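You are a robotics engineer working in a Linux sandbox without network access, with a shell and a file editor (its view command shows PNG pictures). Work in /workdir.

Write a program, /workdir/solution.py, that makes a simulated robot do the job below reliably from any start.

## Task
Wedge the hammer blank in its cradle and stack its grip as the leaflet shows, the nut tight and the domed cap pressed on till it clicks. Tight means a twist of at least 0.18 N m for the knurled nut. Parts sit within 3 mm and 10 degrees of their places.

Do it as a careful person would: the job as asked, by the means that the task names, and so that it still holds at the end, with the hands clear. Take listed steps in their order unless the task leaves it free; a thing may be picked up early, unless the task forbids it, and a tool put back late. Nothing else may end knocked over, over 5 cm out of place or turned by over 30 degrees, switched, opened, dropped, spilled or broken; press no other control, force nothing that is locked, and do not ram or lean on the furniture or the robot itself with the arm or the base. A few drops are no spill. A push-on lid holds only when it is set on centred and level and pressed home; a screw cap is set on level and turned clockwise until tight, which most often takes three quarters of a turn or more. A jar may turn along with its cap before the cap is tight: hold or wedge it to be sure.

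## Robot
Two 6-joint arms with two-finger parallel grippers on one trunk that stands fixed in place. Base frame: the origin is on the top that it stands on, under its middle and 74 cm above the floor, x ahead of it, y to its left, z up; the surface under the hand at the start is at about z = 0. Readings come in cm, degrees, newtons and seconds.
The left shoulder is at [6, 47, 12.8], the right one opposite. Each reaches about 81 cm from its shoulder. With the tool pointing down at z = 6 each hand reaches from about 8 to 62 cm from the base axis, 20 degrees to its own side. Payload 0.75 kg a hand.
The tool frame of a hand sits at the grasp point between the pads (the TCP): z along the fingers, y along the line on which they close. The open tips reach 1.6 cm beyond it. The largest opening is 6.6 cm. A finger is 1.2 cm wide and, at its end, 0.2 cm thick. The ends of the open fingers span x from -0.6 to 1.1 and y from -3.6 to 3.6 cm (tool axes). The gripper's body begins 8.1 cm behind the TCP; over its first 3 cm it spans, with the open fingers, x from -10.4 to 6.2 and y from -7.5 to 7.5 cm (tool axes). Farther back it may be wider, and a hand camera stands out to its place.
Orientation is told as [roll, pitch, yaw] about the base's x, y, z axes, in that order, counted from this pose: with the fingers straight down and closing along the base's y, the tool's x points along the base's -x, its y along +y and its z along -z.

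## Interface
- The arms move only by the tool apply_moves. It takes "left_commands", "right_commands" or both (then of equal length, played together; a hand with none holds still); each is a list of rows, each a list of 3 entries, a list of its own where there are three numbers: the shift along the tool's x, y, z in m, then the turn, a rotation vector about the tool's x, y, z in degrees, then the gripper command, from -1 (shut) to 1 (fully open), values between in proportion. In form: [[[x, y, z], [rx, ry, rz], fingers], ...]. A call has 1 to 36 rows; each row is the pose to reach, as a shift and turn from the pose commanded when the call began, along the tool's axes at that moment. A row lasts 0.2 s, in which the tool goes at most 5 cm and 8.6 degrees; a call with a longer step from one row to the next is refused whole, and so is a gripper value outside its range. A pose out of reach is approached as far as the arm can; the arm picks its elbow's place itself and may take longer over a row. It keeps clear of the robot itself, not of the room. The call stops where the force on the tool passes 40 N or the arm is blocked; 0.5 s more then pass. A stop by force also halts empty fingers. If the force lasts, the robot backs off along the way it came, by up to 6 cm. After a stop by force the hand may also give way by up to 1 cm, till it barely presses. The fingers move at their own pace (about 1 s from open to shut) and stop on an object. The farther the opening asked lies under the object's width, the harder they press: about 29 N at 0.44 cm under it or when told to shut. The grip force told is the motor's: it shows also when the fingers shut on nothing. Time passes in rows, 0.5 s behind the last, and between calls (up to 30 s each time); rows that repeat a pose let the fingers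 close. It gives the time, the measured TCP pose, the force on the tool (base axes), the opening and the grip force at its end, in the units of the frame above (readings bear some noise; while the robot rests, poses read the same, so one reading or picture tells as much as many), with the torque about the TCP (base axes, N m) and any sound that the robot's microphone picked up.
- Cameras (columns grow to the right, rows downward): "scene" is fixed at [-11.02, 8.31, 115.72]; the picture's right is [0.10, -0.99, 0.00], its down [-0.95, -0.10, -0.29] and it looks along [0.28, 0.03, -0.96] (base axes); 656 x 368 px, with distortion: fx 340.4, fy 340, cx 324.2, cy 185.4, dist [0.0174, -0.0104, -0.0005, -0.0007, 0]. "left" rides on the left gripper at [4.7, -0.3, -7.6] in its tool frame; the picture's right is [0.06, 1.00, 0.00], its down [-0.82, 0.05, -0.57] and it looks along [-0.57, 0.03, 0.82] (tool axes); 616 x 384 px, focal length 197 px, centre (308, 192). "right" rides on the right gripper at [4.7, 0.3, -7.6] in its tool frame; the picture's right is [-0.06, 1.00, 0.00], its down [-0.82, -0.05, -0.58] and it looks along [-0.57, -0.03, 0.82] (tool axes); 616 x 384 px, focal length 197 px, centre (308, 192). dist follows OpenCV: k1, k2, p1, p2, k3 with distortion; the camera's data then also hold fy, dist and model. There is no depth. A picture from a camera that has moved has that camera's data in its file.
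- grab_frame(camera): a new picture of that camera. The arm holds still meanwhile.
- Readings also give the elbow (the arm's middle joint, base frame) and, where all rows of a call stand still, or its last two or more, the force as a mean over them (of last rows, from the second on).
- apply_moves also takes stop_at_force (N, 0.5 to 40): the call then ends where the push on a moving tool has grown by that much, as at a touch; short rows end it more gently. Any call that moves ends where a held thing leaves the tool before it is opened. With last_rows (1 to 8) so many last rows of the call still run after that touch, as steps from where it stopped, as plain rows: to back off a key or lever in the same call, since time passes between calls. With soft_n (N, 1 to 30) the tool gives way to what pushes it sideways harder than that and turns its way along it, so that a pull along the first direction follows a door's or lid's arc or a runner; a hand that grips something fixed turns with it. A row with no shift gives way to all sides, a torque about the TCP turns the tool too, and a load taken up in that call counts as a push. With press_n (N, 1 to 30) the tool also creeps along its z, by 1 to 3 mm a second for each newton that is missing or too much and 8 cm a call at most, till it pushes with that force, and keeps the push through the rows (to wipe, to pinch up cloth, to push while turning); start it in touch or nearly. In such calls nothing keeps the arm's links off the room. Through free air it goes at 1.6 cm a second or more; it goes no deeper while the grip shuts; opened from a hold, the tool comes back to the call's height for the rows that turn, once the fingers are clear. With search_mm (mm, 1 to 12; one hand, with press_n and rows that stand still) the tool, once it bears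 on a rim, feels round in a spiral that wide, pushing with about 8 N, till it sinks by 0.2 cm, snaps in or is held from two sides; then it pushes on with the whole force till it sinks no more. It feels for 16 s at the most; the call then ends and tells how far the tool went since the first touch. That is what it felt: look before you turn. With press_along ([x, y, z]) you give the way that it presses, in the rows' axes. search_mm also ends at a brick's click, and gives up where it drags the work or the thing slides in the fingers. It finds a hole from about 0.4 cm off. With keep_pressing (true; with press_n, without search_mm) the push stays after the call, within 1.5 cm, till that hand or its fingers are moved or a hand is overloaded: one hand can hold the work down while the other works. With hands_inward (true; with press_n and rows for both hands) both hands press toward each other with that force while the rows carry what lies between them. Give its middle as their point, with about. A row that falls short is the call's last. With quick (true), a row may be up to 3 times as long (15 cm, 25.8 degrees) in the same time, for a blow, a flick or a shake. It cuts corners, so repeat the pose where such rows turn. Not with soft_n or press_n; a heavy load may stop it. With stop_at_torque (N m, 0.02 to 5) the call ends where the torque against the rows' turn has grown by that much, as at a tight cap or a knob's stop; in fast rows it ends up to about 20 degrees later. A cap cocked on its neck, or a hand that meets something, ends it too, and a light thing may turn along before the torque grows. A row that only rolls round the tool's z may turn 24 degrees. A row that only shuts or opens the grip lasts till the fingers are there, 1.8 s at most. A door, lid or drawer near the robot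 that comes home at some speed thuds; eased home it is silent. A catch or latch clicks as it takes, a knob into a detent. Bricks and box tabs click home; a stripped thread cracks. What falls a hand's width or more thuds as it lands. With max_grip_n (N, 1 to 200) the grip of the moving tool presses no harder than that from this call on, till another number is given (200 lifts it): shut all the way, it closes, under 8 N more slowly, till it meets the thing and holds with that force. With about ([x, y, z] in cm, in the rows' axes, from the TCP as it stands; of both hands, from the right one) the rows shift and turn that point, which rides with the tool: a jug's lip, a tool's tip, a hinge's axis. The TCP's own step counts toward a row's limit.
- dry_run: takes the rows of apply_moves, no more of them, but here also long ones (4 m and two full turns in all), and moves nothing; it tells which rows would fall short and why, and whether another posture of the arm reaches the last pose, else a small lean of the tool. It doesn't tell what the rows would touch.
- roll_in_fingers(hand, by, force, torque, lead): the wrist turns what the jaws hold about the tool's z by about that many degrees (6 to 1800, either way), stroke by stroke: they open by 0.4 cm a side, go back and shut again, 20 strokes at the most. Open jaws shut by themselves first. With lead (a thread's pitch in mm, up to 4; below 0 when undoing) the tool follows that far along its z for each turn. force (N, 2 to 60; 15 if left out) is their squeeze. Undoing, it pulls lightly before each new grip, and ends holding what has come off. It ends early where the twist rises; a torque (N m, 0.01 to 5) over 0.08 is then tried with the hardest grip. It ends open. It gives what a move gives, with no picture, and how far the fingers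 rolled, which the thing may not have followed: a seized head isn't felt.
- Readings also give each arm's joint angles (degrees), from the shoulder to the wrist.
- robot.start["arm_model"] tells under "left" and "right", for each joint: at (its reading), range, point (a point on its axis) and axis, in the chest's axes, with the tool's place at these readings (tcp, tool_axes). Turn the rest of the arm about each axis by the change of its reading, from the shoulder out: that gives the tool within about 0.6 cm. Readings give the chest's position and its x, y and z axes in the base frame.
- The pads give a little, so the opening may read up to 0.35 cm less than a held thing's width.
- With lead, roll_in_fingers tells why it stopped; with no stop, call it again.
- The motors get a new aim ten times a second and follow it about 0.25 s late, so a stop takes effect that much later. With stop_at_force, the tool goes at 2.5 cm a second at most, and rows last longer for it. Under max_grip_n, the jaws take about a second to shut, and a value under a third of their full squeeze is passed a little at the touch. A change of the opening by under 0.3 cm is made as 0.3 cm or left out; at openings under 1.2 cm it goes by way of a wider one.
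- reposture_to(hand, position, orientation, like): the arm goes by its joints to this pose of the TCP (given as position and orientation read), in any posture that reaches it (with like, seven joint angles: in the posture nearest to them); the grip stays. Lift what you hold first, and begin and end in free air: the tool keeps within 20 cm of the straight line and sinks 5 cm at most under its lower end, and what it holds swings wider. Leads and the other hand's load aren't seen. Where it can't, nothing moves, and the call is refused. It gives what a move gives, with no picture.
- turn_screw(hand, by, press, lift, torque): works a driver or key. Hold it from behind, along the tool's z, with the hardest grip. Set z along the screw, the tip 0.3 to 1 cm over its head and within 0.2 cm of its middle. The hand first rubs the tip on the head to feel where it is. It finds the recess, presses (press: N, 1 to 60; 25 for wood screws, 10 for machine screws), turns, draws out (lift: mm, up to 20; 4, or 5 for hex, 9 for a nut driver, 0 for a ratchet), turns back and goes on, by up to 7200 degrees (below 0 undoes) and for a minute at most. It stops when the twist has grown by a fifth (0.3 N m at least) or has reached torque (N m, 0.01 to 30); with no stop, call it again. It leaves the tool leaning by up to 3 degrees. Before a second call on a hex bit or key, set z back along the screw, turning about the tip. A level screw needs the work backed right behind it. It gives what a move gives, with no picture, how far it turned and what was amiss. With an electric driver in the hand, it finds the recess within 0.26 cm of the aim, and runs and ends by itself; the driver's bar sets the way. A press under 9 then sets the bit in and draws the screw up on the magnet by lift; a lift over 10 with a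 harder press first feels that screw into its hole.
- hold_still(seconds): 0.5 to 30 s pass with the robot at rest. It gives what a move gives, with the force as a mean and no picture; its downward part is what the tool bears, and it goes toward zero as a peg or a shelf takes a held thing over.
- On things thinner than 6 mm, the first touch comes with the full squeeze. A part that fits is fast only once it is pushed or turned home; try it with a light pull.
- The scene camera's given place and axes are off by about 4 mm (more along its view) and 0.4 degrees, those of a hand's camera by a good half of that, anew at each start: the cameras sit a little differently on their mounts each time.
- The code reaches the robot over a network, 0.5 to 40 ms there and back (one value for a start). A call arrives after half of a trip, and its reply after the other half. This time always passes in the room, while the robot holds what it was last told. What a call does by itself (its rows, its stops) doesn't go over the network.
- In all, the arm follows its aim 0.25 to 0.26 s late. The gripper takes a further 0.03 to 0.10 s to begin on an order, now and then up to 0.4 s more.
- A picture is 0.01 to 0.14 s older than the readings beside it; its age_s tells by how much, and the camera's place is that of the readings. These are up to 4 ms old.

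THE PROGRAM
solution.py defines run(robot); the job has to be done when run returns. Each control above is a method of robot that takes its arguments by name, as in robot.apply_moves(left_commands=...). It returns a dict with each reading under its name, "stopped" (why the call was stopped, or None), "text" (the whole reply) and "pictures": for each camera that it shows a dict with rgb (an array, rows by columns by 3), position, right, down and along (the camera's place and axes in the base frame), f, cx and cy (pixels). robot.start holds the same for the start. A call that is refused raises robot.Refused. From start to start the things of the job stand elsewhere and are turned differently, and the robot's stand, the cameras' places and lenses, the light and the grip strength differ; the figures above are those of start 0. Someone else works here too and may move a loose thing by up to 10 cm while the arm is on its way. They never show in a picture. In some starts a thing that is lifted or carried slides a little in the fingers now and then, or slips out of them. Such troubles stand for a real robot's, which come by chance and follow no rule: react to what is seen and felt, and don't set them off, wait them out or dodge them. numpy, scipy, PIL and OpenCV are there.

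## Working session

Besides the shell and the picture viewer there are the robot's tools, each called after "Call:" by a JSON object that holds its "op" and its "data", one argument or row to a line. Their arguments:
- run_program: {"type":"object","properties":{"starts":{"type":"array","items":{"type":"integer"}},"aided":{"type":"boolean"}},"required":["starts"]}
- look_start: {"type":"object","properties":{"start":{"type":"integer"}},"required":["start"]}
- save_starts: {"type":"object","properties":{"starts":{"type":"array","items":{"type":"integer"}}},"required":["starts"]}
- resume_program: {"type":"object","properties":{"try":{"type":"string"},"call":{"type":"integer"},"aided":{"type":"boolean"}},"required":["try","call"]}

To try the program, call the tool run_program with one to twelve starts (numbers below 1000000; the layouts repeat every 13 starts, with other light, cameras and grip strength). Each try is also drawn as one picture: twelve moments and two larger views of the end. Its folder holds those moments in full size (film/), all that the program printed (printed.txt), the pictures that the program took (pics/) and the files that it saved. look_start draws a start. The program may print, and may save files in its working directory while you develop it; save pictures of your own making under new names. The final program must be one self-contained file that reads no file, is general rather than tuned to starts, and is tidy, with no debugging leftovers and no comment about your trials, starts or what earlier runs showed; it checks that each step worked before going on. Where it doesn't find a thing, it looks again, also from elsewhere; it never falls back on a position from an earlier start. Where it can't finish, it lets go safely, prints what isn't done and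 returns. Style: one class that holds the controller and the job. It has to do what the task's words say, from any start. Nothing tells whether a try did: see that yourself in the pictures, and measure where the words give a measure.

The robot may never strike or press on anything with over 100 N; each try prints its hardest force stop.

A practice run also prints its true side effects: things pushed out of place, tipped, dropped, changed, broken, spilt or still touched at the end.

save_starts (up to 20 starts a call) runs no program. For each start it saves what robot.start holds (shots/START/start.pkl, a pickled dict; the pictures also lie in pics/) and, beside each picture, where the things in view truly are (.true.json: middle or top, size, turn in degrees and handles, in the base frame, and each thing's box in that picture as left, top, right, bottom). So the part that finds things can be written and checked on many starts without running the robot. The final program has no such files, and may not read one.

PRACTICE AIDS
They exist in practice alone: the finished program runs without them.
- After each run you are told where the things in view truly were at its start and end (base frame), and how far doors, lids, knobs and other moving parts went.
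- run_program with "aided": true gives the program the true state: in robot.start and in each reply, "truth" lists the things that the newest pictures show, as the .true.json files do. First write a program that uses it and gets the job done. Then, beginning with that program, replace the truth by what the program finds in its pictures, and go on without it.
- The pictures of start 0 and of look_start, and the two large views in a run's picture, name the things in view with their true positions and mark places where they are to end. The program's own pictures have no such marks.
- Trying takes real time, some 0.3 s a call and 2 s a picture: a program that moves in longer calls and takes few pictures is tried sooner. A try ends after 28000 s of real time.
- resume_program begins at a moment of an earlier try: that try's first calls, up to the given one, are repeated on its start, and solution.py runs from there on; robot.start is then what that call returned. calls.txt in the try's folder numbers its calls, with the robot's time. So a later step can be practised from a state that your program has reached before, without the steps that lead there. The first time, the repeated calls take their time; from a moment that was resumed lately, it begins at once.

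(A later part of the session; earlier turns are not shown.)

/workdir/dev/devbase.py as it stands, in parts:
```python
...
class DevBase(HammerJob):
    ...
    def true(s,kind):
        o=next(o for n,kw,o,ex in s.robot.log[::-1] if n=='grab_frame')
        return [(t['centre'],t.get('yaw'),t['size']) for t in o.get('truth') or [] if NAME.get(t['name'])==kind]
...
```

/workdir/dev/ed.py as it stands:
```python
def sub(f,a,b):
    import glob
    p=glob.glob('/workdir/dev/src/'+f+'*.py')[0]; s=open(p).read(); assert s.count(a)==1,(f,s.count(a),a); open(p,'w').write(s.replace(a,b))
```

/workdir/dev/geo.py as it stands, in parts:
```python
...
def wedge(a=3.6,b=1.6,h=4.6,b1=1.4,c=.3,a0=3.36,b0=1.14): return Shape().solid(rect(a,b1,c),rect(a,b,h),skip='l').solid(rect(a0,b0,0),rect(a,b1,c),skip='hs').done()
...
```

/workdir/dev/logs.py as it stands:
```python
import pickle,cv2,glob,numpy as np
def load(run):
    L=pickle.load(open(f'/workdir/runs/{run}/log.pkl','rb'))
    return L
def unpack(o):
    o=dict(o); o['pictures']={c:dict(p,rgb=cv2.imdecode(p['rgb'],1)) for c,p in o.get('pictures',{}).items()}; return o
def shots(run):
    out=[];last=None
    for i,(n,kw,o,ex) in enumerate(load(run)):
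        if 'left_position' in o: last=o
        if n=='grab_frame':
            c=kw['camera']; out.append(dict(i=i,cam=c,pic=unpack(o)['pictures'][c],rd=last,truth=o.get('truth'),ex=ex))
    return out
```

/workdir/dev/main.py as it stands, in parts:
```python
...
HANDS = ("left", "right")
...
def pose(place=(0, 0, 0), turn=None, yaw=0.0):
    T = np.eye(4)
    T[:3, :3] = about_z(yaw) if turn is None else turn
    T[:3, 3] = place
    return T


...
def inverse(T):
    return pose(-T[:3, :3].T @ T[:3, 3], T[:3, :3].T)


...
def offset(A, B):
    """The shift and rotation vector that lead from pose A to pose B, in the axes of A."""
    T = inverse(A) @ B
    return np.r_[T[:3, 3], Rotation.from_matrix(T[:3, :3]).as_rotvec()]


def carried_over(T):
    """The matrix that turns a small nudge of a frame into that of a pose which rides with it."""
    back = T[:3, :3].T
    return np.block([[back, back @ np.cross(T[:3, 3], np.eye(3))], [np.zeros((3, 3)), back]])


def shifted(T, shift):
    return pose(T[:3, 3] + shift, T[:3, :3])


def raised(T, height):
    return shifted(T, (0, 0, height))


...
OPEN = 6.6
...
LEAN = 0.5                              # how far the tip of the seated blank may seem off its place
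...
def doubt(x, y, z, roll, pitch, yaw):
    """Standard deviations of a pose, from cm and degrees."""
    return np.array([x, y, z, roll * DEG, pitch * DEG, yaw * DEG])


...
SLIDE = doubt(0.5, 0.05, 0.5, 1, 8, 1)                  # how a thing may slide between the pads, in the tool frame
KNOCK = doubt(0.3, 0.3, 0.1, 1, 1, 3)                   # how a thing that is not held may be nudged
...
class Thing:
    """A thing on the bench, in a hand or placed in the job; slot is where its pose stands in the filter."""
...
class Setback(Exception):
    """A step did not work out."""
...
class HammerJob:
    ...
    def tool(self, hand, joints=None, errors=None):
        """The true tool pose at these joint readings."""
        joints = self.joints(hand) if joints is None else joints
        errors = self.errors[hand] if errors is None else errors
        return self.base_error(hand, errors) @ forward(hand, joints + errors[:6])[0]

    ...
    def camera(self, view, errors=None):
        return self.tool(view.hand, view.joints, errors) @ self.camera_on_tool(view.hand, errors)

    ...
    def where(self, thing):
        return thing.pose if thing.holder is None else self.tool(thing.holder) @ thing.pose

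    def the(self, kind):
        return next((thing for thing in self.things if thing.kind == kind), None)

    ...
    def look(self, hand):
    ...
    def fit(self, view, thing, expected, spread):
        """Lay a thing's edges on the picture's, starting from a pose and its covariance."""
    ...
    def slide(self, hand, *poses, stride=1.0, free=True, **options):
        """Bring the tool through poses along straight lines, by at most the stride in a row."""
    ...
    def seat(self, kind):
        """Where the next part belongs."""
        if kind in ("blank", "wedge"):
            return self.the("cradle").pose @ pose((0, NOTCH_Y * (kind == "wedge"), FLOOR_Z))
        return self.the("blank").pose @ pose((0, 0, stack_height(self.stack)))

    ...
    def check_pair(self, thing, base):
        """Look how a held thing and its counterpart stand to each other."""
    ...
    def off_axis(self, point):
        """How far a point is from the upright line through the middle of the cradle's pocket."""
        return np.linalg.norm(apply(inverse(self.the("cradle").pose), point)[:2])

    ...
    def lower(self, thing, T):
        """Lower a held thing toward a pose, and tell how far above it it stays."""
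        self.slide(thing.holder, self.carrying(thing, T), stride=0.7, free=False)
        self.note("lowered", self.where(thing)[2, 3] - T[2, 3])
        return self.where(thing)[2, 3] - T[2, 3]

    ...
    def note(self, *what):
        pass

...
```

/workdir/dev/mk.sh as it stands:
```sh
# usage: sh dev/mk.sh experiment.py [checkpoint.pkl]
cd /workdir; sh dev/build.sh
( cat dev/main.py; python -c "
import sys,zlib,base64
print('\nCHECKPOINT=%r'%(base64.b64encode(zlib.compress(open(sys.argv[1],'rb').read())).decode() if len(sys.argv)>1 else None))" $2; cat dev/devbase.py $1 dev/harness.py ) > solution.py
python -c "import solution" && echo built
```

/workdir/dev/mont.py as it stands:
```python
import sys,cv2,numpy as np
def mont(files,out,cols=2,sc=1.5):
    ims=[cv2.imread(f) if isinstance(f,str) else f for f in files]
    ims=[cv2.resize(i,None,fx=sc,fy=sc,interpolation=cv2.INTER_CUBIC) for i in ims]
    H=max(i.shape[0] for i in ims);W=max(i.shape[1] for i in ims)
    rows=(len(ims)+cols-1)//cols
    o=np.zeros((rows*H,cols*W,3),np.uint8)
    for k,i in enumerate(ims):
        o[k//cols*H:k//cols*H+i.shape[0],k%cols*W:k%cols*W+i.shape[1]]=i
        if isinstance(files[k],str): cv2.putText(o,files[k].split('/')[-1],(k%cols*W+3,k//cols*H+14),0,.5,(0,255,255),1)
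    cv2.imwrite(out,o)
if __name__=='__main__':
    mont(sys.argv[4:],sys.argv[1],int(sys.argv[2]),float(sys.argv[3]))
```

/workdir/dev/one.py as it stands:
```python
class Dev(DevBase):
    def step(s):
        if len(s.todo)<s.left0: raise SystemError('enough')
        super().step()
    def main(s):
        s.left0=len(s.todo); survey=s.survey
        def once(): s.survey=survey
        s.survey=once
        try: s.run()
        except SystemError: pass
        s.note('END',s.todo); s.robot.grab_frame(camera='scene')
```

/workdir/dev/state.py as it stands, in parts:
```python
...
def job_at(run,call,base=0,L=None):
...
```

```bash
cd /workdir && python dev/pics.py 056_start149 2 2.5 180,440,100,330 92 102 && cp tmp/a.png tmp/b.png && RAW=1 python dev/pics.py 056_start149 2 2.5 180,440,100,330 92 102 && python -c "
import cv2,numpy as np
cv2.imwrite('tmp/a.png',np.vstack([cv2.imread('tmp/a.png'),cv2.imread('tmp/b.png')]))"; grep -h -B4 "confirm wedge" runs/056*/notes.txt | grep -e SLID -e "fit wedge" ; grep -h -A3 " deep " runs/04[2-9]*/notes.txt runs/05*/notes.txt >/dev/null; python - <<'E'
import re,glob
rows=[]
for f in sorted(glob.glob('/workdir/runs/04[2-9]*/notes.txt')+glob.glob('/workdir/runs/05*/notes.txt')):
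    t=open(f).read()
    m=re.search(r'CHECKPOINT 01wedge(.*?)confirm wedge',t,re.S)
    if not m: continue
    s=m[1]
    d=re.findall(r'deep \[(.*?)\]',s); l=re.findall(r'lowered (\S+)',s); w=re.findall(r'width wedge (\S+)',s)
    if d and l: rows.append((f.split('/')[-2],w[-1],d[-1].split()[-1],l[-1]))
print(' | '.join(' '.join(r[1:]) for r in rows))
E
```

```text
74 158s   fit wedge 0.83 52 0 [-0.03  0.03  0.01] [ 0.26 -0.21  0.1 ]
146 337s   fit wedge 0.90 64 3 [ 0.04 -0.03  0.11] [-1.22  0.04  0.02]
77 152s   fit wedge 0.91 52 1 [-0.06  0.03 -0.01] [ 0.29  0.01 -0.56]
101 213s   fit wedge 0.89 69 1 [0.02 0.05 0.01] [ 0.63  0.33 -0.42]
75 161s   fit wedge 0.93 68 1 [ 0.02 -0.01  0.05] [-0.72 -0.06 -0.05]
75 164s   fit wedge 0.93 62 1 [-0.01 -0.01  0.05] [-0.47 -0.43  0.04]
80 169s   fit wedge 0.86 68 2 [-0.02 -0.01  0.05] [1.2  0.36 0.25]
75 151s   fit wedge 0.93 60 0 [-0.02 -0.01  0.02] [-0.49 -0.32  0.17]
102 242s SLID wedge 0.68 0.80 [ 0.19 -0.05  0.27] [-3.2   5.09  1.55]
102 242s   fit wedge 0.80 51 0 [ 0.01 -0.    0.  ] [-0.17  0.33  0.12]
90 180s   fit wedge 0.90 72 1 [-0.02 -0.04  0.07] [ 0.21  0.56 -0.69]
1.45 -0.69 0.94 | 3.48 -0.61 1.09 | 3.51 -0.87 1.28 | 3.49 -0.63 1.23 | 3.48 -0.46 1.23 | 3.48 -0.64 1.16 | 1.46 -0.44 1.20 | 1.46 -0.61 1.13 | 3.48 -0.48 1.26 | 3.50 -0.59 1.09 | 3.50 -0.53 1.22 | 1.46 -0.71 1.12 | 1.47 -0.78 0.90 | 3.47 -0.54 1.19 | 3.48 -0.67 1.17 | 3.48 -0.64 1.26 | 3.50 -0.6 1.24 | 3.47 -0.69 1.16 | 1.46 -0.58 1.06 | 1.46 -0.69 1.09 | 3.48 -0.5 1.26 | 3.50 -0.91 1.18 | 1.45 -0.44 1.28 | 1.44 -0.68 1.08 | 3.49 -0.67 1.15 | 1.46 -0.7 0.79 | 3.47 -0.43 1.19 | 3.50 -0.89 1.19 | 3.48 -0.69 1.19 | 3.47 -0.55 1.25 | 3.48 -0.77 1.19 | 1.48 -0.52 1.12 | 1.47 -0.7 1.02 | 3.47 -0.54 1.22 | 3.48 -0.56 1.14 | 1.44 -0.7 1.17 | 1.46 -0.79 1.03 | 3.50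 -0.43 1.25 | 1.48 -0.61 1.04 | 3.50 -0.66 1.19 | 3.49 -0.39 1.25 | 3.50 -0.58 1.20 | 3.48 -0.31 1.20 | 3.50 -0.72 1.13 | 1.48 -0.44 1.02 | 1.46 -0.75 1.02 | 3.48 -0.8 1.19 | 3.47 -0.59 1.11 | 1.46 -0.71 1.20 | 1.46 -0.63 1.06 | 3.47 -0.39 1.31 | 1.47 -0.68 0.81 | 3.47 -0.74 1.22 | 3.50 -0.57 1.20 | 3.48 -0.58 1.26 | 3.50 -0.63 1.18 | 3.50 -0.55 1.31 | 1.48 -0.5 1.17 | 3.50 -0.73 1.16
```

View /workdir/tmp/a.png

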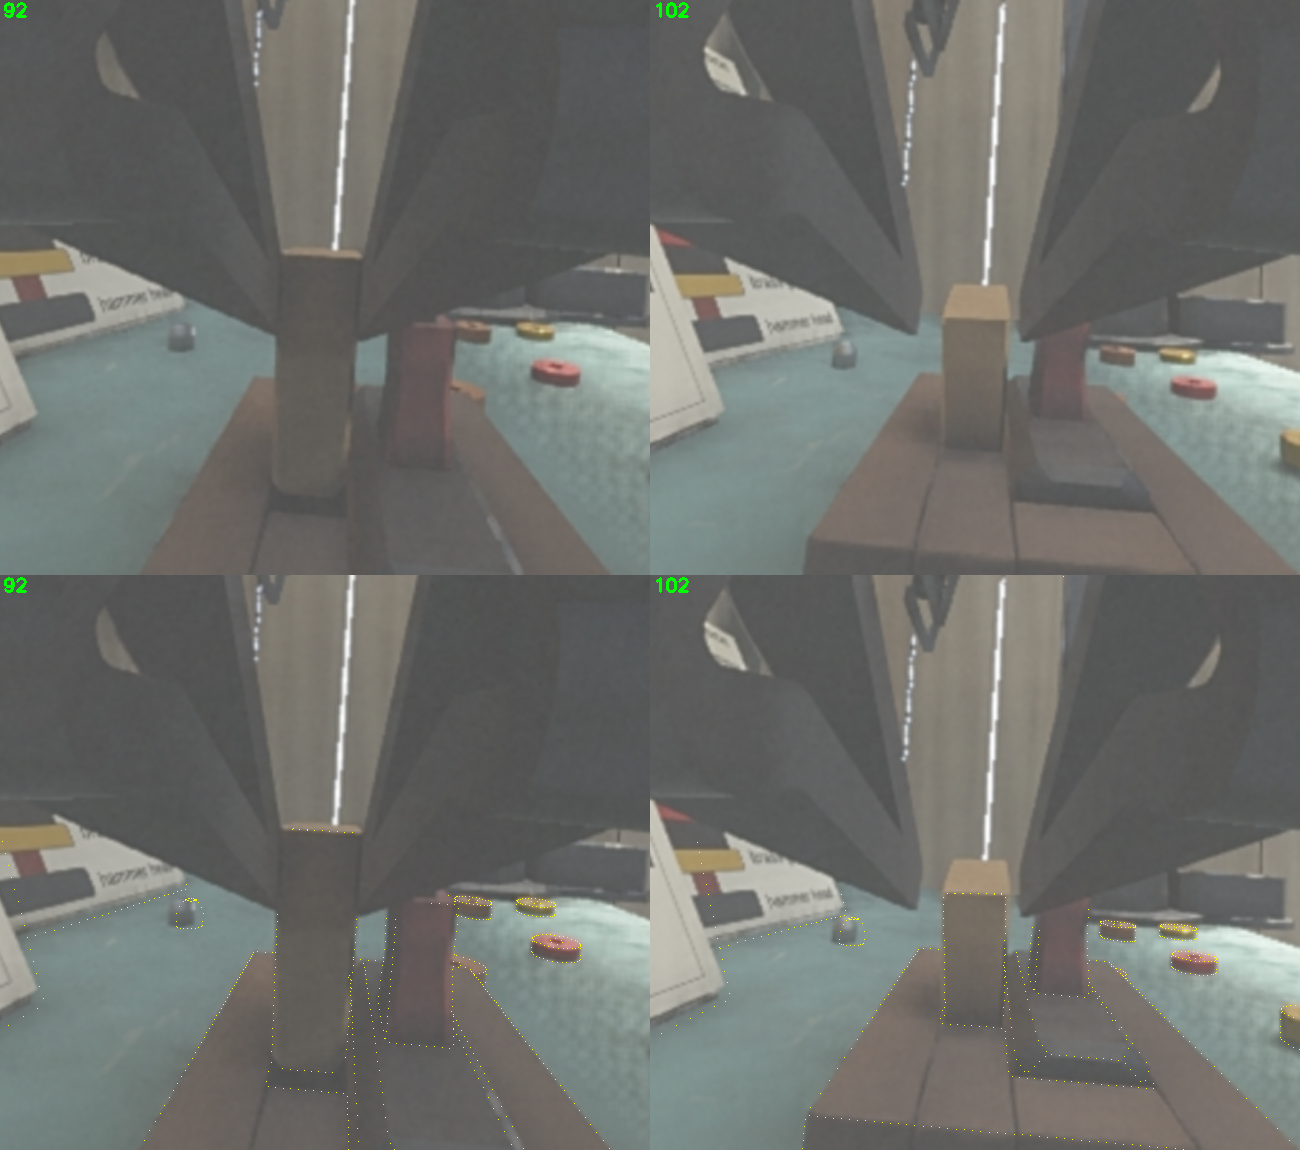

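```bash
cd /workdir && cat dev/state.py; cat > tmp/t120.py <<'E'
import sys,re,glob;sys.path.insert(0,'/workdir/dev')
from state import *
np.set_printoptions(precision=2,suppress=True,linewidth=200)
for f in sorted(glob.glob('/workdir/runs/05[16]_*/notes.txt')+glob.glob('/workdir/runs/049_*/notes.txt')):
    run=f.split('/')[-2]; t=open(f).read()
    m=re.search(r'(\d+) \d+s confirm wedge',t)
    if not m: continue
    c=int(m[1]); w=re.findall(r'width wedge (\S+)',t)[-1]
    L=load(run); j=job_at(run,c) 
    n,kw,o,ex=L[c]; h=kw['camera']
    class R:
        @staticmethod
        def grab_frame(camera): return unpack(o)
    j.robot=R; j.last_look={h:np.zeros(6)}
    view=HammerJob.look(j,h); wd=j.the('wedge'); seat=j.seat('wedge')
    if abs(offset(seat,wd.pose)[5])>1: seat=seat@pose(yaw=np.pi)
    out=[]
    for sp in (doubt(.07,.1,.1,1,1,1),doubt(.15,.1,.5,1,6,1),):
        fits=[j.fit(view,wd,inverse(j.camera(view))@seat,np.diag(sp**2)) for _ in range(4)]
        b=max(filter(None,fits),key=lambda f:(f.match-0.3)*f.count)
        out.append('%.2f %3d %s'%(b.match,b.count,b.moved*[1,1,1,57,57,57]))
    print(run,w,' | '.join(out))
E
python tmp/t120.py
```

```text
import sys;sys.path.insert(0,'/workdir/dev')
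from viz import *
def job_at(run,call,base=0,L=None):
    L=L or load(run); i=call-base; ex=L[min(i+1,len(L)-1)][3]; rd=next(L[k][2] for k in range(i,-1,-1) if 'left_position' in L[k][2])
    class R: start=unpack(L[0][2])
    j=HammerJob.__new__(HammerJob); j.reply=rd; j.errors=ex['errors']; j.mount=ex['mount']; j.covariance=np.eye(36+6*len(ex['things']))*1e-6; j.last_look={h:np.zeros(6) for h in HANDS}
    j.random=np.random.default_rng(0); j.things=[]; j.stack=ex.get('stack',()); j.tried=[]; j.jaws={h:0 for h in HANDS}; j.lead=ex['lead']; j.command=ex['command']; j.todo=list(('blank',)+SMALL_PARTS)
    for n,(k,T,hd,b) in enumerate(ex['things']):
        t=Thing(k,T,36+6*n); t.holder,t.placed=hd,b; j.things.append(t)
        if k=='blank': t.model=blank(j.stack)
    return j
049_start121 3.47 0.91  70 [-0.03  0.01  0.02  0.44 -0.12 -0.21] | 0.91  70 [-0.04  0.01  0.02  0.44 -0.06 -0.11]
049_start122 3.48 0.91  68 [-0.02  0.02  0.08 -0.41 -0.08  0.13] | 0.92  68 [-0.03  0.03  0.09 -0.36  0.08  0.06]
049_start123 1.48 0.88  64 [ 0.03 -0.    0.09 -0.07  0.14 -0.08] | 0.88  66 [ 0.16  0.02  0.19  0.11 -0.79 -0.01]
049_start124 1.47 0.88  52 [ 0.02 -0.06 -0.   -0.16 -0.08  0.12] | 0.88  52 [ 0.05 -0.06 -0.   -0.17 -0.11  0.13]
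049_start125 3.47 0.90  68 [-0.01  0.17 -0.08  0.59  0.27 -0.12] | 0.90  68 [-0.01  0.19 -0.08  0.57  0.28 -0.11]
049_start126 3.48 0.80  68 [ 0.04  0.02 -0.07 -3.24  0.09  0.06] | 0.79  66 [ 0.05  0.04 -0.07 -3.25  0.07 -0.04]
049_start127 1.44 0.82  44 [ 0.01 -0.04 -0.08 -0.07  1.36  0.08] | 0.81  36 [-0.02 -0.03 -0.13  0.08  2.78  0.08]
049_start128 1.46 0.86  49 [ 0.01  0.08  0.01  0.92 -0.29 -0.77] | 0.86  50 [ 0.04  0.08  0.01  0.87 -0.26 -0.75]
049_start129 3.50 0.88  69 [-0.03  0.24 -0.05  0.86  0.22 -0.26] | 0.91  69 [ 0.01 -0.05  0.05  0.77  0.44  0.2 ]
049_start130 1.48 0.75  50 [-0.01  0.02  0.02  0.05 -0.11  0.18] | 0.77  50 [-0.04  0.02  0.02  0.19 -0.1   0.18]
051_start131 3.50 0.84  69 [-0.08  0.2  -0.01  0.91  0.78 -0.26] | 0.84  70 [-0.11  0.18 -0.01  0.92  1.07  0.18]
051_start132 3.49 0.91  62 [-0.03  0.02  0.06 -0.51 -0.19  0.29] | 0.91  63 [-0.03  0.02  0.07 -0.56 -0.19  0.26]
051_start133 3.50 0.92  63 [-0.03 -0.02  0.02 -0.33  0.   -0.2 ] | 0.93  63 [-0.02 -0.05  0.02 -0.64 -0.15 -0.13]
051_start134 3.48 0.89  73 [ 0.05 -0.07  0.08  0.99  0.25  0.35] | 0.89  73 [ 0.05 -0.07  0.08  1.01  0.2   0.28]
051_start135 3.50 0.90  66 [-0.01 -0.08  0.03 -0.26  0.16 -0.05] | 0.91  66 [-0.05 -0.06  0.04 -0.12  0.71 -0.22]
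051_start136 1.48 0.89  61 [ 0.02  0.01  0.11 -0.22 -0.34  0.18] | 0.91  61 [ 0.17  0.03  0.23 -0.01 -1.56  0.29]
051_start137 1.46 0.83  51 [-0.03 -0.07  0.   -0.46  0.05  0.12] | 0.82  52 [-0.03 -0.05  0.   -0.03  0.11 -0.38]
051_start138 3.48 0.89  73 [-0.04  0.04  0.02  0.4   0.46 -0.72] | 0.89  73 [-0.06  0.03  0.02  0.39  0.67 -0.46]
051_start139 3.47 0.90  67 [ 0.02  0.12 -0.    0.61 -0.21 -0.19] | 0.90  67 [ 0.02  0.12 -0.    0.63 -0.24 -0.25]
051_start140 1.46 0.84  51 [-0.04 -0.03 -0.   -0.17 -0.05  0.61] | 0.85  51 [-0.1  -0.02  0.   -0.18  0.03  0.65]
056_start141 1.46 0.83  52 [-0.02  0.02  0.01  0.19 -0.23  0.1 ] | 0.83  52 [-0.04  0.02  0.02  0.18 -0.26  0.09]
056_start142 3.47 0.91  64 [ 0.03 -0.04  0.11 -1.3   0.08  0.02] | 0.90  64 [ 0.04 -0.03  0.14 -1.29 -0.07  0.09]
056_start143 1.47 0.91  52 [-0.04  0.02 -0.    0.26 -0.01 -0.52] | 0.92  52 [-0.08  0.02 -0.    0.3   0.02 -0.52]
056_start144 3.47 0.89  69 [ 0.01  0.03  0.01  0.6   0.34 -0.42] | 0.89  69 [ 0.01  0.03  0.02  0.61  0.41 -0.35]
056_start145 3.50 0.93  68 [ 0.02 -0.01  0.05 -0.66  0.02 -0.06] | 0.93  68 [ 0.03 -0.    0.06 -0.65 -0.11 -0.02]
056_start146 3.48 0.94  62 [-0.01 -0.02  0.04 -0.46 -0.47  0.  ] | 0.94  62 [ 0.06 -0.02  0.04 -0.46 -1.38  0.15]
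056_start147 3.50 0.86  68 [-0.02 -0.01  0.05  1.2   0.3   0.16] | 0.86  68 [-0.03 -0.01  0.05  1.21  0.45  0.35]
056_start148 3.50 0.93  60 [-0.01 -0.02  0.02 -0.48 -0.34  0.12] | 0.93  60 [ 0.   -0.01  0.02 -0.44 -0.56  0.2 ]
056_start149 1.48 0.64  51 [ 0.04 -0.04  0.2  -2.7   2.56  0.52] | 0.82  61 [  0.24   0.01   0.96  -1.55 -10.71   0.46]
056_start151 3.50 0.91  71 [-0.02 -0.03  0.05  0.23  0.56 -0.68] | 0.91  71 [-0.03 -0.04  0.06  0.24  0.72 -0.46]
```

```bash
cd /workdir && python - <<'E'
import sys; sys.path.insert(0,'/workdir/dev')
from ed import sub
sub('h_','''        if self.lower(wedge, raised(seat, -1.2)) > 1.5:
            raise Setback("the wedge sticks in its notch")
        self.slide(hand, self.tool(hand), free=False)
''','''        self.lower(wedge, raised(seat, -1.2))
        self.slide(hand, self.tool(hand), free=False)
        self.check_pair(wedge, cradle)
        self.note("proud", offset(seat, self.where(wedge)) * [1, 1, 1, 57, 57, 57], self.true("wedge"))
        if self.where(wedge)[2, 3] > seat[2, 3] + PROUD:
            raise Setback("the wedge sticks in its notch")
''')
sub('h_','''        if not found or np.linalg.norm(miss) > 0.6 or thing.kind != "wedge" and self.off_axis(thing.pose[:3, 3]) > LEAN:
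''','''        astray = miss[2] > PROUD if thing.kind == "wedge" else self.off_axis(thing.pose[:3, 3]) > LEAN
        if not found or np.linalg.norm(miss) > 0.6 or astray:
''')
sub('a_','''DRAG = 7 ''','''PROUD = 0.3                             # how far the seated wedge may seem above its place
DRAG = 7 ''')
sub('c_','''KNOCK = doubt(0.3, 0.3, 0.1, 1, 1, 3)                   # how a thing that is not held may be nudged
''','''KNOCK = doubt(0.3, 0.3, 0.1, 1, 1, 3)                   # how a thing that is not held may be nudged
JAM = doubt(0.15, 0.1, 0.5, 1, 6, 1)                    # how the wedge may stick in its notch
''')
sub('c_','''            root = carried_over(shifted(thing.pose, (0, 0, -1))) * SLIDE if thing.holder else np.diag(KNOCK)
''','''            root = np.diag(JAM if thing.kind == "wedge" and thing.placed else KNOCK)
            root = carried_over(shifted(thing.pose, (0, 0, -1))) * SLIDE if thing.holder else root
''')
E
sh dev/mk.sh dev/one.py runs/056_start149/cp_01wedge_76.pkl; ls runs/056_start14[123]/cp_01* runs/049_start1{23,27,30}/cp_01*
```

```text
built
runs/049_start123/cp_01wedge_52.pkl
runs/049_start127/cp_01wedge_53.pkl
runs/049_start130/cp_01wedge_52.pkl
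runs/056_start141/cp_01wedge_50.pkl
runs/056_start142/cp_01wedge_118.pkl
runs/056_start142/cp_01wedge_50.pkl
runs/056_start143/cp_01wedge_51.pkl
```

Call:
{"op": "resume_program", "data": {
  "try": "056_start149",
  "call": 76,
  "aided": true
}}

```text
start 149: the program ran to its end; ended at 243 s after 27 calls; force stops 0; side effects: none; picture: runs/057_start149/film.png
truly, at the start (base frame, cm): forged hammer blank middle [25.6, 14.0, 9.4], turned -68.0 degrees; oak wedge middle [16.4, -20.3, 2.3], turned -130.0 degrees; brass guard middle [2.7, -33.5, 0.4], turned -121.0 degrees; horn spacer middle [7.7, 4.5, 0.5], turned -52.0 degrees; fiber spacer middle [6.5, -20.8, 0.4], turned -124.0 degrees; leather washer middle [20.3, 33.2, 0.6], turned -92.0 degrees; leather washer middle [14.4, -14.1, 0.6], turned -35.0 degrees; bone ring middle [1.1, 19.2, 0.6], turned -65.0 degrees; leather washer middle [8.8, -30.6, 0.6], turned -81.0 degrees; leather washer middle [16.1, 17.6, 0.6], turned -130.0 degrees; fiber spacer middle [7.6, 33.8, 0.4], turned -94.0 degrees; horn spacer middle [20.5, -26.1, 0.5], turned -79.0 degrees; steel pommel middle [15.9, 26.1, 0.5], turned -115.0 degrees; knurled nut middle [6.5, -8.6, 0.6], turned -86.0 degrees; domed cap middle [29.3, -21.2, 0.8], turned -109.0 degrees; leaflet middle [42.5, 11.1, 13.3], turned -96.0 degrees
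truly, at the end (base frame, cm): forged hammer blank middle [17.9, -2.1, 10.2], turned -90.0 degrees; oak wedge middle [20.1, -2.0, 3.1], turned -91.0 degrees; brass guard middle [2.7, -33.5, 0.4], turned -121.0 degrees; horn spacer middle [7.7, 4.5, 0.5], turned -52.0 degrees; fiber spacer middle [6.5, -20.8, 0.4], turned -124.0 degrees; leather washer middle [20.3, 33.2, 0.6], turned -92.0 degrees; leather washer middle [14.4, -14.1, 0.6], turned -35.0 degrees; bone ring middle [1.1, 19.2, 0.6], turned -65.0 degrees; leather washer middle [8.8, -30.6, 0.6], turned -81.0 degrees; leather washer middle [16.1, 17.6, 0.6], turned -130.0 degrees; fiber spacer middle [7.6, 33.8, 0.4], turned -94.0 degrees; horn spacer middle [20.5, -26.1, 0.5], turned -79.0 degrees; steel pommel middle [15.9, 26.1, 0.5], turned -115.0 degrees; knurled nut middle [6.5, -8.6, 0.6], turned -86.0 degrees; domed cap middle [29.3, -21.2, 0.8], turned -109.0 degrees; leaflet middle [42.5, 11.1, 13.3], turned -96.0 degrees
Setback: enough.
calls 27 real 63 cpu 5
```

```bash
cd /workdir && grep -v -e "fit [fnlch]" runs/057_start149/notes.txt | cut -c1-200; sed -n 1,200p runs/056_start149/calls.txt | sed -n 95,104p | cut -c1-200; grep -n "slid\|slip" -i runs/056_start149/printed.txt | head; python - <<'E'
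import sys;sys.path.insert(0,'/workdir/dev')
from viz import *
L=load('056_start149')
for c in range(95,102):
    print(c,L[c][0],L[c][2].get('text','')[:420].replace('\n',' | '))
E
```

```text
76 193s CHECKPOINT 01wedge
78 195s trip wedge left berth 2.71
80 201s   fit wedge 0.85 72 0 [-0.03  0.   -0.  ] [-0.   -0.01  0.15]
80 201s recognise wedge 4.01 [ 4.13 -1.57  0.64 -1.84 -1.16 -1.63 -1.36 -2.14 -1.51]
81 203s settle [ 0.    0.09 -0.12] 0.24 [ 0.01  0.08  0.12 -0.17  0.13  0.27]
82 203s   fit wedge 0.84 84 2 [ 0.05 -0.01  0.02] [ 0.   -0.03 -0.  ]
83 205s settle [ 0.07 -0.01  0.13] 0.18 [ 0.09  0.02 -0.32  0.15  0.42 -0.2 ]
84 206s settle [-0.    0.01  0.15] 0.24 [-0.03 -0.42  0.57 -0.13 -0.34  0.18]
85 207s settle [ 0.01 -0.05  0.31] 0.30 [-0.01 -0.41  0.19  0.14 -0.15 -0.38]
86 209s width wedge 1.44 1.56
88 211s   fit wedge 0.92 60 2 [-0.07  0.03 -0.17] [0.36 1.86 0.02]
92 226s   fit wedge 0.83 62 2 [-0.03 -0.01  0.06] [-0.01 -1.76  0.07]
92 226s settle [ 0.01 -0.05 -0.12] 1.95 [-0.34 -0.09 -1.29  6.09 -2.01 -6.27]
93 227s settle [-0.06  0.02  0.13] 0.61 [ 0.06 -0.05 -0.09  0.3   0.28  0.24]
93 227s ready [-0.07  0.02  0.17]
94 229s down [ 0.05 -0.05 -0.22]
95 234s rubbed [ 0.13 -0.   -0.41]
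96 236s deep [ 0.02 -0.05 -0.63]
97 238s lowered 1.11
99 239s   fit wedge 0.97 30 3 [ 0.13 -0.03  0.06] [-0.05  1.11  0.63]
99 239s proud [ 0.3   0.08  0.02  0.42 -0.13  0.14] [([20.1, -2.1, 3.1], -91.0, [3.6, 1.6, 4.6])]
102 243s   fit wedge 0.88 52 1 [ 0.02 -0.01  0.03] [ 0.26 -0.36 -0.94]
102 243s confirm wedge True [-0.01 -0.02  0.01] [([20.1, -2.0, 3.1], -91.0, [3.6, 1.6, 4.6])]
102 243s END ['guard', 'horn', 'fiber', 'leather', 'leather', 'bone', 'leather', 'leather', 'fiber', 'horn', 'pommel', 'nut', 'cap']
95 231.6 s apply_moves
96 233.6 s apply_moves
97 234.9 s apply_moves
98 237.1 s apply_moves
99 238.2 s apply_moves
100 239.5 s apply_moves
101 241.7 s apply_moves
102 241.7 s grab_frame
103 251.5 s apply_moves
104 253.4 s apply_moves
95 apply_moves time: 231.6 | left_position: [19.75, -0.08, 8.03] | left_orientation: [2.1, -59.0, -96.2] | left_wrist_force: [0.4, -2.5, -1.7] | left_moment: [0.03, -0.08, 0.05] | left_grip_width: 1.48 | left_grip_force: 32.5 | left_joint angles: [63.6, 14.2, 0.0, 123.2, 114.7, 28.2, -135.5] | left_elbow: [11.8, 35.22, 40.43] | right_position: [27.38, -36.43, 29.02] | right_orientation: [0.6, -1.7, 12.7] | right_wrist_force: [-0.2, -0.8, -0.2] | right_mom
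96 apply_moves time: 233.6 | left_position: [19.75, -0.04, 7.34] | left_orientation: [1.6, -58.9, -95.5] | left_wrist_force: [-1.5, 1.6, -2.0] | left_moment: [-0.12, -0.01, -0.08] | left_grip_width: 1.48 | left_grip_force: 32.2 | left_joint angles: [63.7, 15.2, 0.0, 123.4, 116.6, 28.6, -137.3] | left_elbow: [11.98, 34.8, 40.2] | right_position: [27.38, -36.43, 29.02] | right_orientation: [0.6, -1.7, 12.6] | right_wrist_force: [0.5, -0.4, 0.3] | right_mome
97 apply_moves time: 234.9 | left_position: [19.85, -0.13, 7.33] | left_orientation: [1.2, -59.2, -94.7] | left_wrist_force: [0.7, 1.3, -0.4] | left_moment: [-0.08, 0.07, -0.04] | left_grip_width: 1.48 | left_grip_force: 33.0 | left_joint angles: [63.7, 15.4, 0.0, 123.4, 117.9, 28.7, -138.1] | left_elbow: [12.1, 34.71, 40.11] | right_position: [27.38, -36.43, 29.02] | right_orientation: [0.6, -1.7, 12.6] | right_wrist_force: [-0.4, 0.0, 0.3] | right_momen
98 apply_moves time: 237.1 | left_position: [19.96, -0.4, 5.85] | left_orientation: [2.5, -60.7, -95.8] | left_wrist_force: [-2.7, 5.7, 5.8] | left_moment: [-0.15, 0.03, -0.08] | left_grip_width: 1.44 | left_grip_force: 33.5 | left_joint angles: [63.6, 18.5, 0.0, 123.9, 125.5, 31.6, -146.7] | left_elbow: [12.69, 33.41, 39.4] | right_position: [27.38, -36.43, 29.02] | right_orientation: [0.6, -1.7, 12.6] | right_wrist_force: [0.2, -0.2, 0.4] | right_moment
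99 apply_moves time: 238.2 | left_position: [19.96, -0.4, 5.84] | left_orientation: [2.2, -60.6, -95.6] | left_wrist_force: [-1.3, -0.2, -3.1] | left_mean force: [-0.57, -0.91, -2.3] | left_moment: [-0.07, -0.06, -0.05] | left_grip_width: 1.44 | left_grip_force: 33.0 | left_joint angles: [63.6, 18.5, 0.0, 123.8, 124.9, 31.5, -146.1] | left_elbow: [12.69, 33.41, 39.4] | right_position: [27.38, -36.43, 29.02] | right_orientation: [0.6, -1.7, 12.6] | right_w
100 apply_moves time: 239.5 | left_position: [20.09, -0.37, 5.78] | left_orientation: [2.2, -60.4, -95.3] | left_wrist_force: [0.9, -0.8, -2.8] | left_mean force: [0.45, -0.6, -2.67] | left_moment: [-0.08, -0.09, -0.18] | left_grip_width: 2.05 | left_grip_force: 0.1 | left_joint angles: [63.6, 18.5, 0.0, 123.8, 125.1, 31.2, -146.1] | left_elbow: [12.69, 33.41, 39.4] | right_position: [27.38, -36.43, 29.02] | right_orientation: [0.6, -1.7, 12.6] | right_wri
101 apply_moves time: 241.7 | left_position: [20.13, 2.59, 7.75] | left_orientation: [2.2, -60.7, -95.3] | left_wrist_force: [1.8, -1.6, -1.3] | left_moment: [-0.05, 0.05, -0.08] | left_grip_width: 2.05 | left_grip_force: 0.0 | left_joint angles: [61.0, 12.0, 0.0, 129.2, 120.7, 32.2, -143.1] | left_elbow: [11.92, 36.4, 40.9] | right_position: [27.38, -36.43, 29.02] | right_orientation: [0.6, -1.7, 12.6] | right_wrist_force: [-0.1, -0.3, 0.1] | right_moment
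```

```bash
cd /workdir && cat dev/mk.sh; cat dev/base.py 2>/dev/null || ls dev; cat dev/viz.py | head -60
```

```text
# usage: sh dev/mk.sh experiment.py [checkpoint.pkl]
cd /workdir; sh dev/build.sh
( cat dev/main.py; python -c "
import sys,zlib,base64
print('\nCHECKPOINT=%r'%(base64.b64encode(zlib.compress(open(sys.argv[1],'rb').read())).decode() if len(sys.argv)>1 else None))" $2; cat dev/devbase.py $1 dev/harness.py ) > solution.py
python -c "import solution" && echo built
import numpy as np, cv2, pickle, time
from scipy.spatial.transform import Rotation as Rot
R0=np.diag([-1.,1,-1])
def rpy(r,p,y): return Rot.from_euler('xyz',[r,p,y],degrees=True).as_matrix()@R0
def aim(yaw,tilt): return rpy(0,-tilt,yaw)
class B:
    def __init__(s,robot):
        s.r=robot; s.last=robot.start; s.grip={'left':1.,'right':1.}; s.log=[]; s.cmd={}
    def pose(s,h):
        return np.array(s.last[h+'_position'],float), rpy(*s.last[h+'_orientation'])
    def call(s,name,**kw):
        t=time.time()
        o=getattr(s.r,name)(**kw)
        if 'left_position' in o: s.last=o
        return o
    def move(s,h,p,R=None,grip=None,v=3.0,w=7.,hold=1,**kw):
        p0,Ra=s.pose(h)
        if R is None: R=Ra
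        if grip is not None: s.grip[h]=grip
        d=Ra.T@(np.array(p,float)-p0); rv=Rot.from_matrix(Ra.T@R).as_rotvec(degrees=True)
        n=int(min(36-hold,max(1,np.ceil(max(np.linalg.norm(d)/v,np.linalg.norm(rv)/w)))))
        rows=[[list(d*min(i,n)/n/100),list(rv*min(i,n)/n),s.grip[h]] for i in range(1,n+1+hold)]
        o=s.call('apply_moves',**{h+'_commands':rows},**kw)
        print(h,'to',np.round(p,2),'->',o[h+'_position'],o[h+'_orientation'],o[h+'_wrist_force'],o[h+'_grip_width'],o['stopped'],'t',o['time'])
        return o
    def rel(s,h,d,rv=(0,0,0),n=1,hold=0,grip=None,**kw):
        p0,Ra=s.pose(h)
        if grip is not None: s.grip[h]=grip
        d=Ra.T@np.array(d,float); rv=Ra.T@np.array(rv,float)
        rows=[[list(d*min(i,n)/n/100),list(rv*min(i,n)/n),s.grip[h]] for i in range(1,n+1+hold)]
        o=s.call('apply_moves',**{h+'_commands':rows},**kw)
        print(h,'rel',np.round(Ra@d,2),'->',o[h+'_position'],o[h+'_orientation'],o[h+'_wrist_force'],o[h+'_grip_width'],o['stopped'],'t',o['time'])
        return o
    def sync(s,h,p,o):
        r=s.call('reposture_to',hand=h,position=list(p),orientation=list(o)); T=np.eye(4); T[:3,3]=p; T[:3,:3]=rpy(*o); s.cmd[h]=T
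        print(r['text'].split('\n')[:4],r['stopped'],r[h+'_position'],r[h+'_orientation'])
    def to(s,h,p,R=None,grip=None,v=3.,w=7.,hold=0,**kw):
        C=s.cmd[h]; Ra=C[:3,:3]
        if R is None: R=Ra
        if grip is not None: s.grip[h]=grip
        d=Ra.T@(np.array(p,float)-C[:3,3]); rv=Rot.from_matrix(Ra.T@R).as_rotvec(degrees=True)
        n=int(min(36-hold,max(1,np.ceil(max(np.linalg.norm(d)/v,np.linalg.norm(rv)/w)))))
        rows=[[list(d*min(i,n)/n/100),list(rv*min(i,n)/n),s.grip[h]] for i in range(1,n+1+hold)]
        o=s.call('apply_moves',**{h+'_commands':rows},**kw)
        T=np.eye(4); T[:3,3]=p; T[:3,:3]=R; s.cmd[h]=T
        print(h,'cmd',np.round(p,2),'->',o[h+'_position'],o[h+'_orientation'],o[h+'_wrist_force'],o[h+'_joint angles'],o[h+'_grip_width'],o['stopped'],'t',o['time'])
        return o
    def snap(s,cam,tag=''):
        o=s.call('grab_frame',camera=cam)
        d={k:v for k,v in o.items() if k!='pictures'}
        d['rd']={k:v for k,v in s.last.items() if k not in('pictures','truth')}; d['cmd']={k:v.copy() for k,v in s.cmd.items()}; d['pic']=dict(o['pictures'][cam]); d['cam']=cam; d['tag']=tag
        s.log.append(d)
        return d
    def save(s):
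        pickle.dump(s.log,open('log.pkl','wb'))
import sys; sys.path.insert(0,'/workdir/dev')
from main import *
from logs import *
from mont import mont
np.set_printoptions(precision=2,suppress=True,linewidth=200)
NAME={'forged hammer blank':'blank','oak wedge':'wedge','brass guard':'guard','horn spacer':'horn','fiber spacer':'fiber','leather washer':'leather','bone ring':'bone','steel pommel':'pommel','knurled nut':'nut','domed cap':'cap','leaflet':'leaflet','grip chart':'chart'}
def overlay(job,view,sc=2,fing=False,gamma=.7):
    im=cv2.resize((255*(view.image[:,:,::-1]/255.)**gamma).astype(np.uint8),None,fx=sc,fy=sc,interpolation=cv2.INTER_CUBIC)
    for t in job.things:
        if t.holder not in (None,view.hand): continue
        seen=job.seen_pose(view,t); P,_=job.visible_edges(view,t,seen)
        for u in (project(view.lens,apply(seen,P))+.5)*sc-.5: cv2.circle(im,(int(round(u[0])),int(round(u[1]))),1 if sc>2.5 else 0,(0,255,255),-1)
    if fing:
        for p in view.fingers:
            o=cv2.convexHull((project(view.lens,apply(inverse(job.camera_on_tool(view.hand)),p.corners))*sc).astype(np.int32)); cv2.polylines(im,[o],True,(0,0,255),1)
    return im[::-1,::-1].copy()
class Replay:
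    def __init__(s,run): s.start=unpack(load(run)[0][2]); s.shots=shots(run)
    def grab_frame(s,camera): return {'pictures':{camera:s.now['pic']}}
    def view(s,job,d):
        s.now=d; job.reply=d['rd']; return job.look(d['cam'])
```

```bash
cd /workdir && cat dev/devbase.py dev/harness.py; cat dev/logs.py
```

```text
import pickle, base64, zlib, copy
np.set_printoptions(precision=2,suppress=True,linewidth=200)
NAME={'forged hammer blank':'blank','oak wedge':'wedge','brass guard':'guard','horn spacer':'horn','fiber spacer':'fiber','leather washer':'leather','bone ring':'bone','steel pommel':'pommel','knurled nut':'nut','domed cap':'cap','leaflet':'leaflet','grip chart':'chart'}
def truth_pose(t):
    k=NAME[t['name']]; c=np.array(t['centre'],float); y=t['yaw']*DEG
    if k in CARDS: return pose((c[0],c[1],0),yaw=y+np.pi/2)@pose((-9.65,0,0))
    return pose((c[0],c[1],0),yaw=y)
class DevBase(HammerJob):
    base_call=0
    def ncall(s): return len(s.robot.log)-1+s.base_call
    def note(s,*w):
        if w[0]=='SETBACK' and not isinstance(w[1],Setback):
            if isinstance(w[1],SystemError): raise w[1]
            w=('BUG',_tb.format_exc()); print('BUG')
        with open('notes.txt','a') as f: print(s.ncall(),'%.0fs'%s.reply['time'],*[('%.2f'%x if isinstance(x,float) else x) for x in w],file=f)
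    def note_fit(s,v,t,f):
        s.note('  fit',t.kind,*(('none',) if f is None else (float(f.match),f.count,'%.0f'%f.surprise,f.moved[:3],f.moved[3:]/DEG)))
    def state(s):
        return dict(errors=copy.deepcopy(s.errors),things=[(t.kind,t.pose.copy(),t.holder,t.placed) for t in s.things],stack=s.stack,command=dict(s.command),lead=copy.deepcopy(s.lead),mount=s.mount)
    def checkpoint(s,name):
        d={k:v for k,v in s.__dict__.items() if k not in('robot','reply','views','close_views','survey','left0')}; d['close_views']=[]; d['things']=[dict(t.__dict__,model=None) for t in s.things]; d['base_call']=s.ncall()
        pickle.dump(d,open(f'cp_{name}_{s.ncall()}.pkl','wb')); s.note('CHECKPOINT',name)
    def restore(s,blob):
        s.came={h:[] for h in HANDS}; s.setbacks=0; s.threaded=False; s.__dict__.update(pickle.loads(zlib.decompress(base64.b64decode(blob)))); D=s.things; s.things=[]
        for d in D:
            t=Thing(d['kind'],d['pose']); t.__dict__.update(d,model=blank(s.stack) if t.kind=='blank' else t.model); s.things.append(t)
    def __init__(s,robot):
        global CHECKPOINT
        if 'MANY' in globals():
            r=robot.start; s.number=min(MANY,key=lambda k:abs(MANY[k][0]-r['time'])*.2+np.linalg.norm(np.r_[r['left_position'],r['right_position']]-MANY[k][1])); CHECKPOINT=MANY[s.number][2]; print('start',s.number)
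        if CHECKPOINT: s.robot=robot; s.reply=robot.start; s.restore(CHECKPOINT)
        else: super().__init__(robot)
    def truths(s):
        T={}
        for n,kw,o,ex in s.robot.log:
            for t in o.get('truth') or []: T[(t['name'],tuple(np.round(t['centre'])))]=t
        return list(T.values())
    def note_found(s):
        s.note('FOUND',' '.join('%s%s(%.1f,%.1f)'%(t.kind,'*'*int(t.placed),*t.pose[:2,3]) for t in s.things), 'MISSING', len(s.todo)-sum(t.kind in s.todo for t in s.things))
    def step(s):
        s.checkpoint('%02d%s'%(15-len(s.todo),s.todo[0])); super().step()
    def true(s,kind):
        o=next(o for n,kw,o,ex in s.robot.log[::-1] if n=='grab_frame')
        return [(t['centre'],t.get('yaw'),t['size']) for t in o.get('truth') or [] if NAME.get(t['name'])==kind]
    def extra(s):
        return [l for l in s.reply['text'].split('\n') if not l.startswith(('left_','right_','chest','time','truth','left joints','right joints'))]


# ---- development harness (not part of the final program) ----
import pickle as _pk, traceback as _tb, time as _tm
class _Rec:
    def __init__(s, robot):
        s._r = robot; s.start = robot.start; s.Refused = robot.Refused; s.log = [('start', {}, s._pack(robot.start), {})]; s.job = None
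    def _pack(s, o):
        d = dict(o)
        d['pictures'] = {c: dict(p, rgb=cv2.imencode('.png', p['rgb'])[1]) for c, p in o.get('pictures', {}).items()}
        return d
    def __getattr__(s, name):
        def call(**kw):
            extra = s.job.state() if s.job is not None and hasattr(s.job, 'state') else {}
            try:
                o = getattr(s._r, name)(**kw)
            except s.Refused as e:
                s.log.append((name, kw, {'refused': str(e)}, extra)); print('REFUSED', name, e); raise
            s.log.append((name, kw, s._pack(o), extra))
            return o
        return call
def run(robot):
    rec = _Rec(robot); t = _tm.time()
    try:
        rec.job = Dev(rec); rec.job.main()
    except Exception:
        open('notes.txt','a').write('CRASH '+_tb.format_exc()); print('CRASH',_tb.format_exc().split('\n')[-2])
    finally:
        print('calls', len(rec.log) - 1, 'real', round(_tm.time() - t), 'cpu', round(_tm.process_time()))
        _pk.dump(rec.log, open('log.pkl', 'wb'))
import pickle,cv2,glob,numpy as np
def load(run):
    L=pickle.load(open(f'/workdir/runs/{run}/log.pkl','rb'))
    return L
def unpack(o):
    o=dict(o); o['pictures']={c:dict(p,rgb=cv2.imdecode(p['rgb'],1)) for c,p in o.get('pictures',{}).items()}; return o
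def shots(run):
    out=[];last=None
    for i,(n,kw,o,ex) in enumerate(load(run)):
        if 'left_position' in o: last=o
        if n=='grab_frame':
            c=kw['camera']; out.append(dict(i=i,cam=c,pic=unpack(o)['pictures'][c],rd=last,truth=o.get('truth'),ex=ex))
    return out
```

```bash
cd /workdir && cat > dev/cpat.py <<'E'
# usage: cpat.py RUN CALL  -> tmp/cp.pkl : checkpoint from the last one before CALL plus the logged state after CALL
import sys,glob,re;sys.path.insert(0,'/workdir/dev')
from viz import *
run,c=sys.argv[1],int(sys.argv[2])
f=max((f for f in glob.glob(f'/workdir/runs/{run}/cp_*.pkl') if int(f.split('_')[-1][:-4])<=c),key=lambda f:int(f.split('_')[-1][:-4]))
d=pickle.load(open(f,'rb')); L=load(run); ex=L[c+1][3]
d.update(errors=ex['errors'],command=ex['command'],lead=ex['lead'],base_call=c)
old=d['things']; d['things']=[]
P=np.zeros((36+6*len(ex['things']),)*2); P[:36,:36]=d['covariance'][:36,:36]*0.5
for n,(k,T,hd,b) in enumerate(ex['things']):
    t=Thing(k,T,36+6*n); t.holder,t.placed=hd,b; t.lay=next((o['pose'] for o in old if o['kind']==k),T)
    P[t.slot:t.slot+6,t.slot:t.slot+6]=np.diag((doubt(.05,.05,.05,.3,.3,.5))**2)
    d['things'].append(dict(t.__dict__,model=None))
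d['covariance']=P
for h in HANDS:
    kw=next((kw for n,kw,o,e in L[c::-1] if n=='apply_moves' and h+'_commands' in kw),None)
    if kw: d['jaws'][h]=(kw[h+'_commands'][-1][2]+1)*OPEN/2
pickle.dump(d,open('/workdir/tmp/cp.pkl','wb')); print(f,[(t['kind'],t['holder']) for t in d['things'] if t['holder']],d['jaws'])
E
python dev/cpat.py 056_start149 99
cat > dev/e30.py <<'E'
class Dev(DevBase):
    def step(s):
        if len(s.todo)<s.left0: raise SystemError('enough')
        if s.first:
            s.first=False; wedge,cradle=s.the('wedge'),s.the('cradle'); seat=s.seat('wedge')
            s.check_pair(wedge, cradle)
            s.note("proud", offset(seat, s.where(wedge)) * [1, 1, 1, 57, 57, 57], s.true("wedge"))
            if s.where(wedge)[2, 3] > seat[2, 3] + PROUD:
                raise Setback("the wedge sticks in its notch")
            raise SystemError('passed')
        super().step()
    def main(s):
        s.left0=len(s.todo); survey=s.survey; eh=s.empty_hand; s.first=True
        def once(): s.survey=survey; s.empty_hand=eh
        s.survey=once; s.empty_hand=lambda h:None
        try: s.run()
        except SystemError: pass
        s.note('END',s.todo); s.robot.grab_frame(camera='scene')
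E
sed -i "s/def restore(s,blob):/def restore(s,blob):/; s/model=blank(s.stack) if t.kind=='blank' else t.model/model=blank(s.stack) if t.kind=='blank' else t.model/" dev/devbase.py; sed -i "s/if k not in('robot','reply','views','close_views','survey','left0')/if k not in('robot','reply','views','close_views','survey','left0','empty_hand')/" dev/devbase.py; sh dev/mk.sh dev/e30.py tmp/cp.pkl
```

```text
/workdir/runs/056_start149/cp_01wedge_76.pkl [] {'left': 0.0, 'right': 6.6}
built
```

Call:
{"op": "resume_program", "data": {
  "try": "056_start149",
  "call": 99,
  "aided": true
}}

```text
start 149: the program ran to its end; ended at 823 s after 190 calls; force stops 0; side effects: none; picture: runs/058_start149/film.png
truly, at the start (base frame, cm): forged hammer blank middle [25.6, 14.0, 9.4], turned -68.0 degrees; oak wedge middle [16.4, -20.3, 2.3], turned -130.0 degrees; brass guard middle [2.7, -33.5, 0.4], turned -121.0 degrees; horn spacer middle [7.7, 4.5, 0.5], turned -52.0 degrees; fiber spacer middle [6.5, -20.8, 0.4], turned -124.0 degrees; leather washer middle [20.3, 33.2, 0.6], turned -92.0 degrees; leather washer middle [14.4, -14.1, 0.6], turned -35.0 degrees; bone ring middle [1.1, 19.2, 0.6], turned -65.0 degrees; leather washer middle [8.8, -30.6, 0.6], turned -81.0 degrees; leather washer middle [16.1, 17.6, 0.6], turned -130.0 degrees; fiber spacer middle [7.6, 33.8, 0.4], turned -94.0 degrees; horn spacer middle [20.5, -26.1, 0.5], turned -79.0 degrees; steel pommel middle [15.9, 26.1, 0.5], turned -115.0 degrees; knurled nut middle [6.5, -8.6, 0.6], turned -86.0 degrees; domed cap middle [29.3, -21.2, 0.8], turned -109.0 degrees; leaflet middle [42.5, 11.1, 13.3], turned -96.0 degrees
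truly, at the end (base frame, cm): forged hammer blank middle [18.0, -2.1, 10.2], turned -90.0 degrees; oak wedge middle [20.2, -1.7, 4.0], turned -90.0 degrees; brass guard middle [2.7, -33.5, 0.4], turned -121.0 degrees; horn spacer middle [7.7, 4.5, 0.5], turned -52.0 degrees; fiber spacer middle [6.5, -20.8, 0.4], turned -124.0 degrees; leather washer middle [20.3, 33.2, 0.6], turned -92.0 degrees; leather washer middle [14.4, -14.1, 0.6], turned -35.0 degrees; bone ring middle [1.1, 19.2, 0.6], turned -65.0 degrees; leather washer middle [8.8, -30.6, 0.6], turned -81.0 degrees; leather washer middle [16.1, 17.6, 0.6], turned -130.0 degrees; fiber spacer middle [7.6, 33.8, 0.4], turned -94.0 degrees; horn spacer middle [20.5, -26.1, 0.5], turned -79.0 degrees; steel pommel middle [15.9, 26.1, 0.5], turned -115.0 degrees; knurled nut middle [6.5, -8.6, 0.6], turned -86.0 degrees; domed cap middle [29.3, -21.2, 0.8], turned -109.0 degrees; grip chart middle [44.4, -25.3, 13.3], turned -102.0 degrees
REFUSED grab_frame no such camera
Setback: no such camera.
BUG
Setback: no grasp brings the wedge to its place.
Setback: the wedge is not in its place.
Setback: the wedge is not in its place.
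Setback: no grasp brings the wedge to its place.
Setback: the wedge is not in its place.
Setback: the wedge is not in its place.
Not done: fitting wedge, guard, horn, fiber, leather, leather, bone, leather, leather, fiber, horn, pommel, nut, cap.
calls 190 real 683 cpu 260
```

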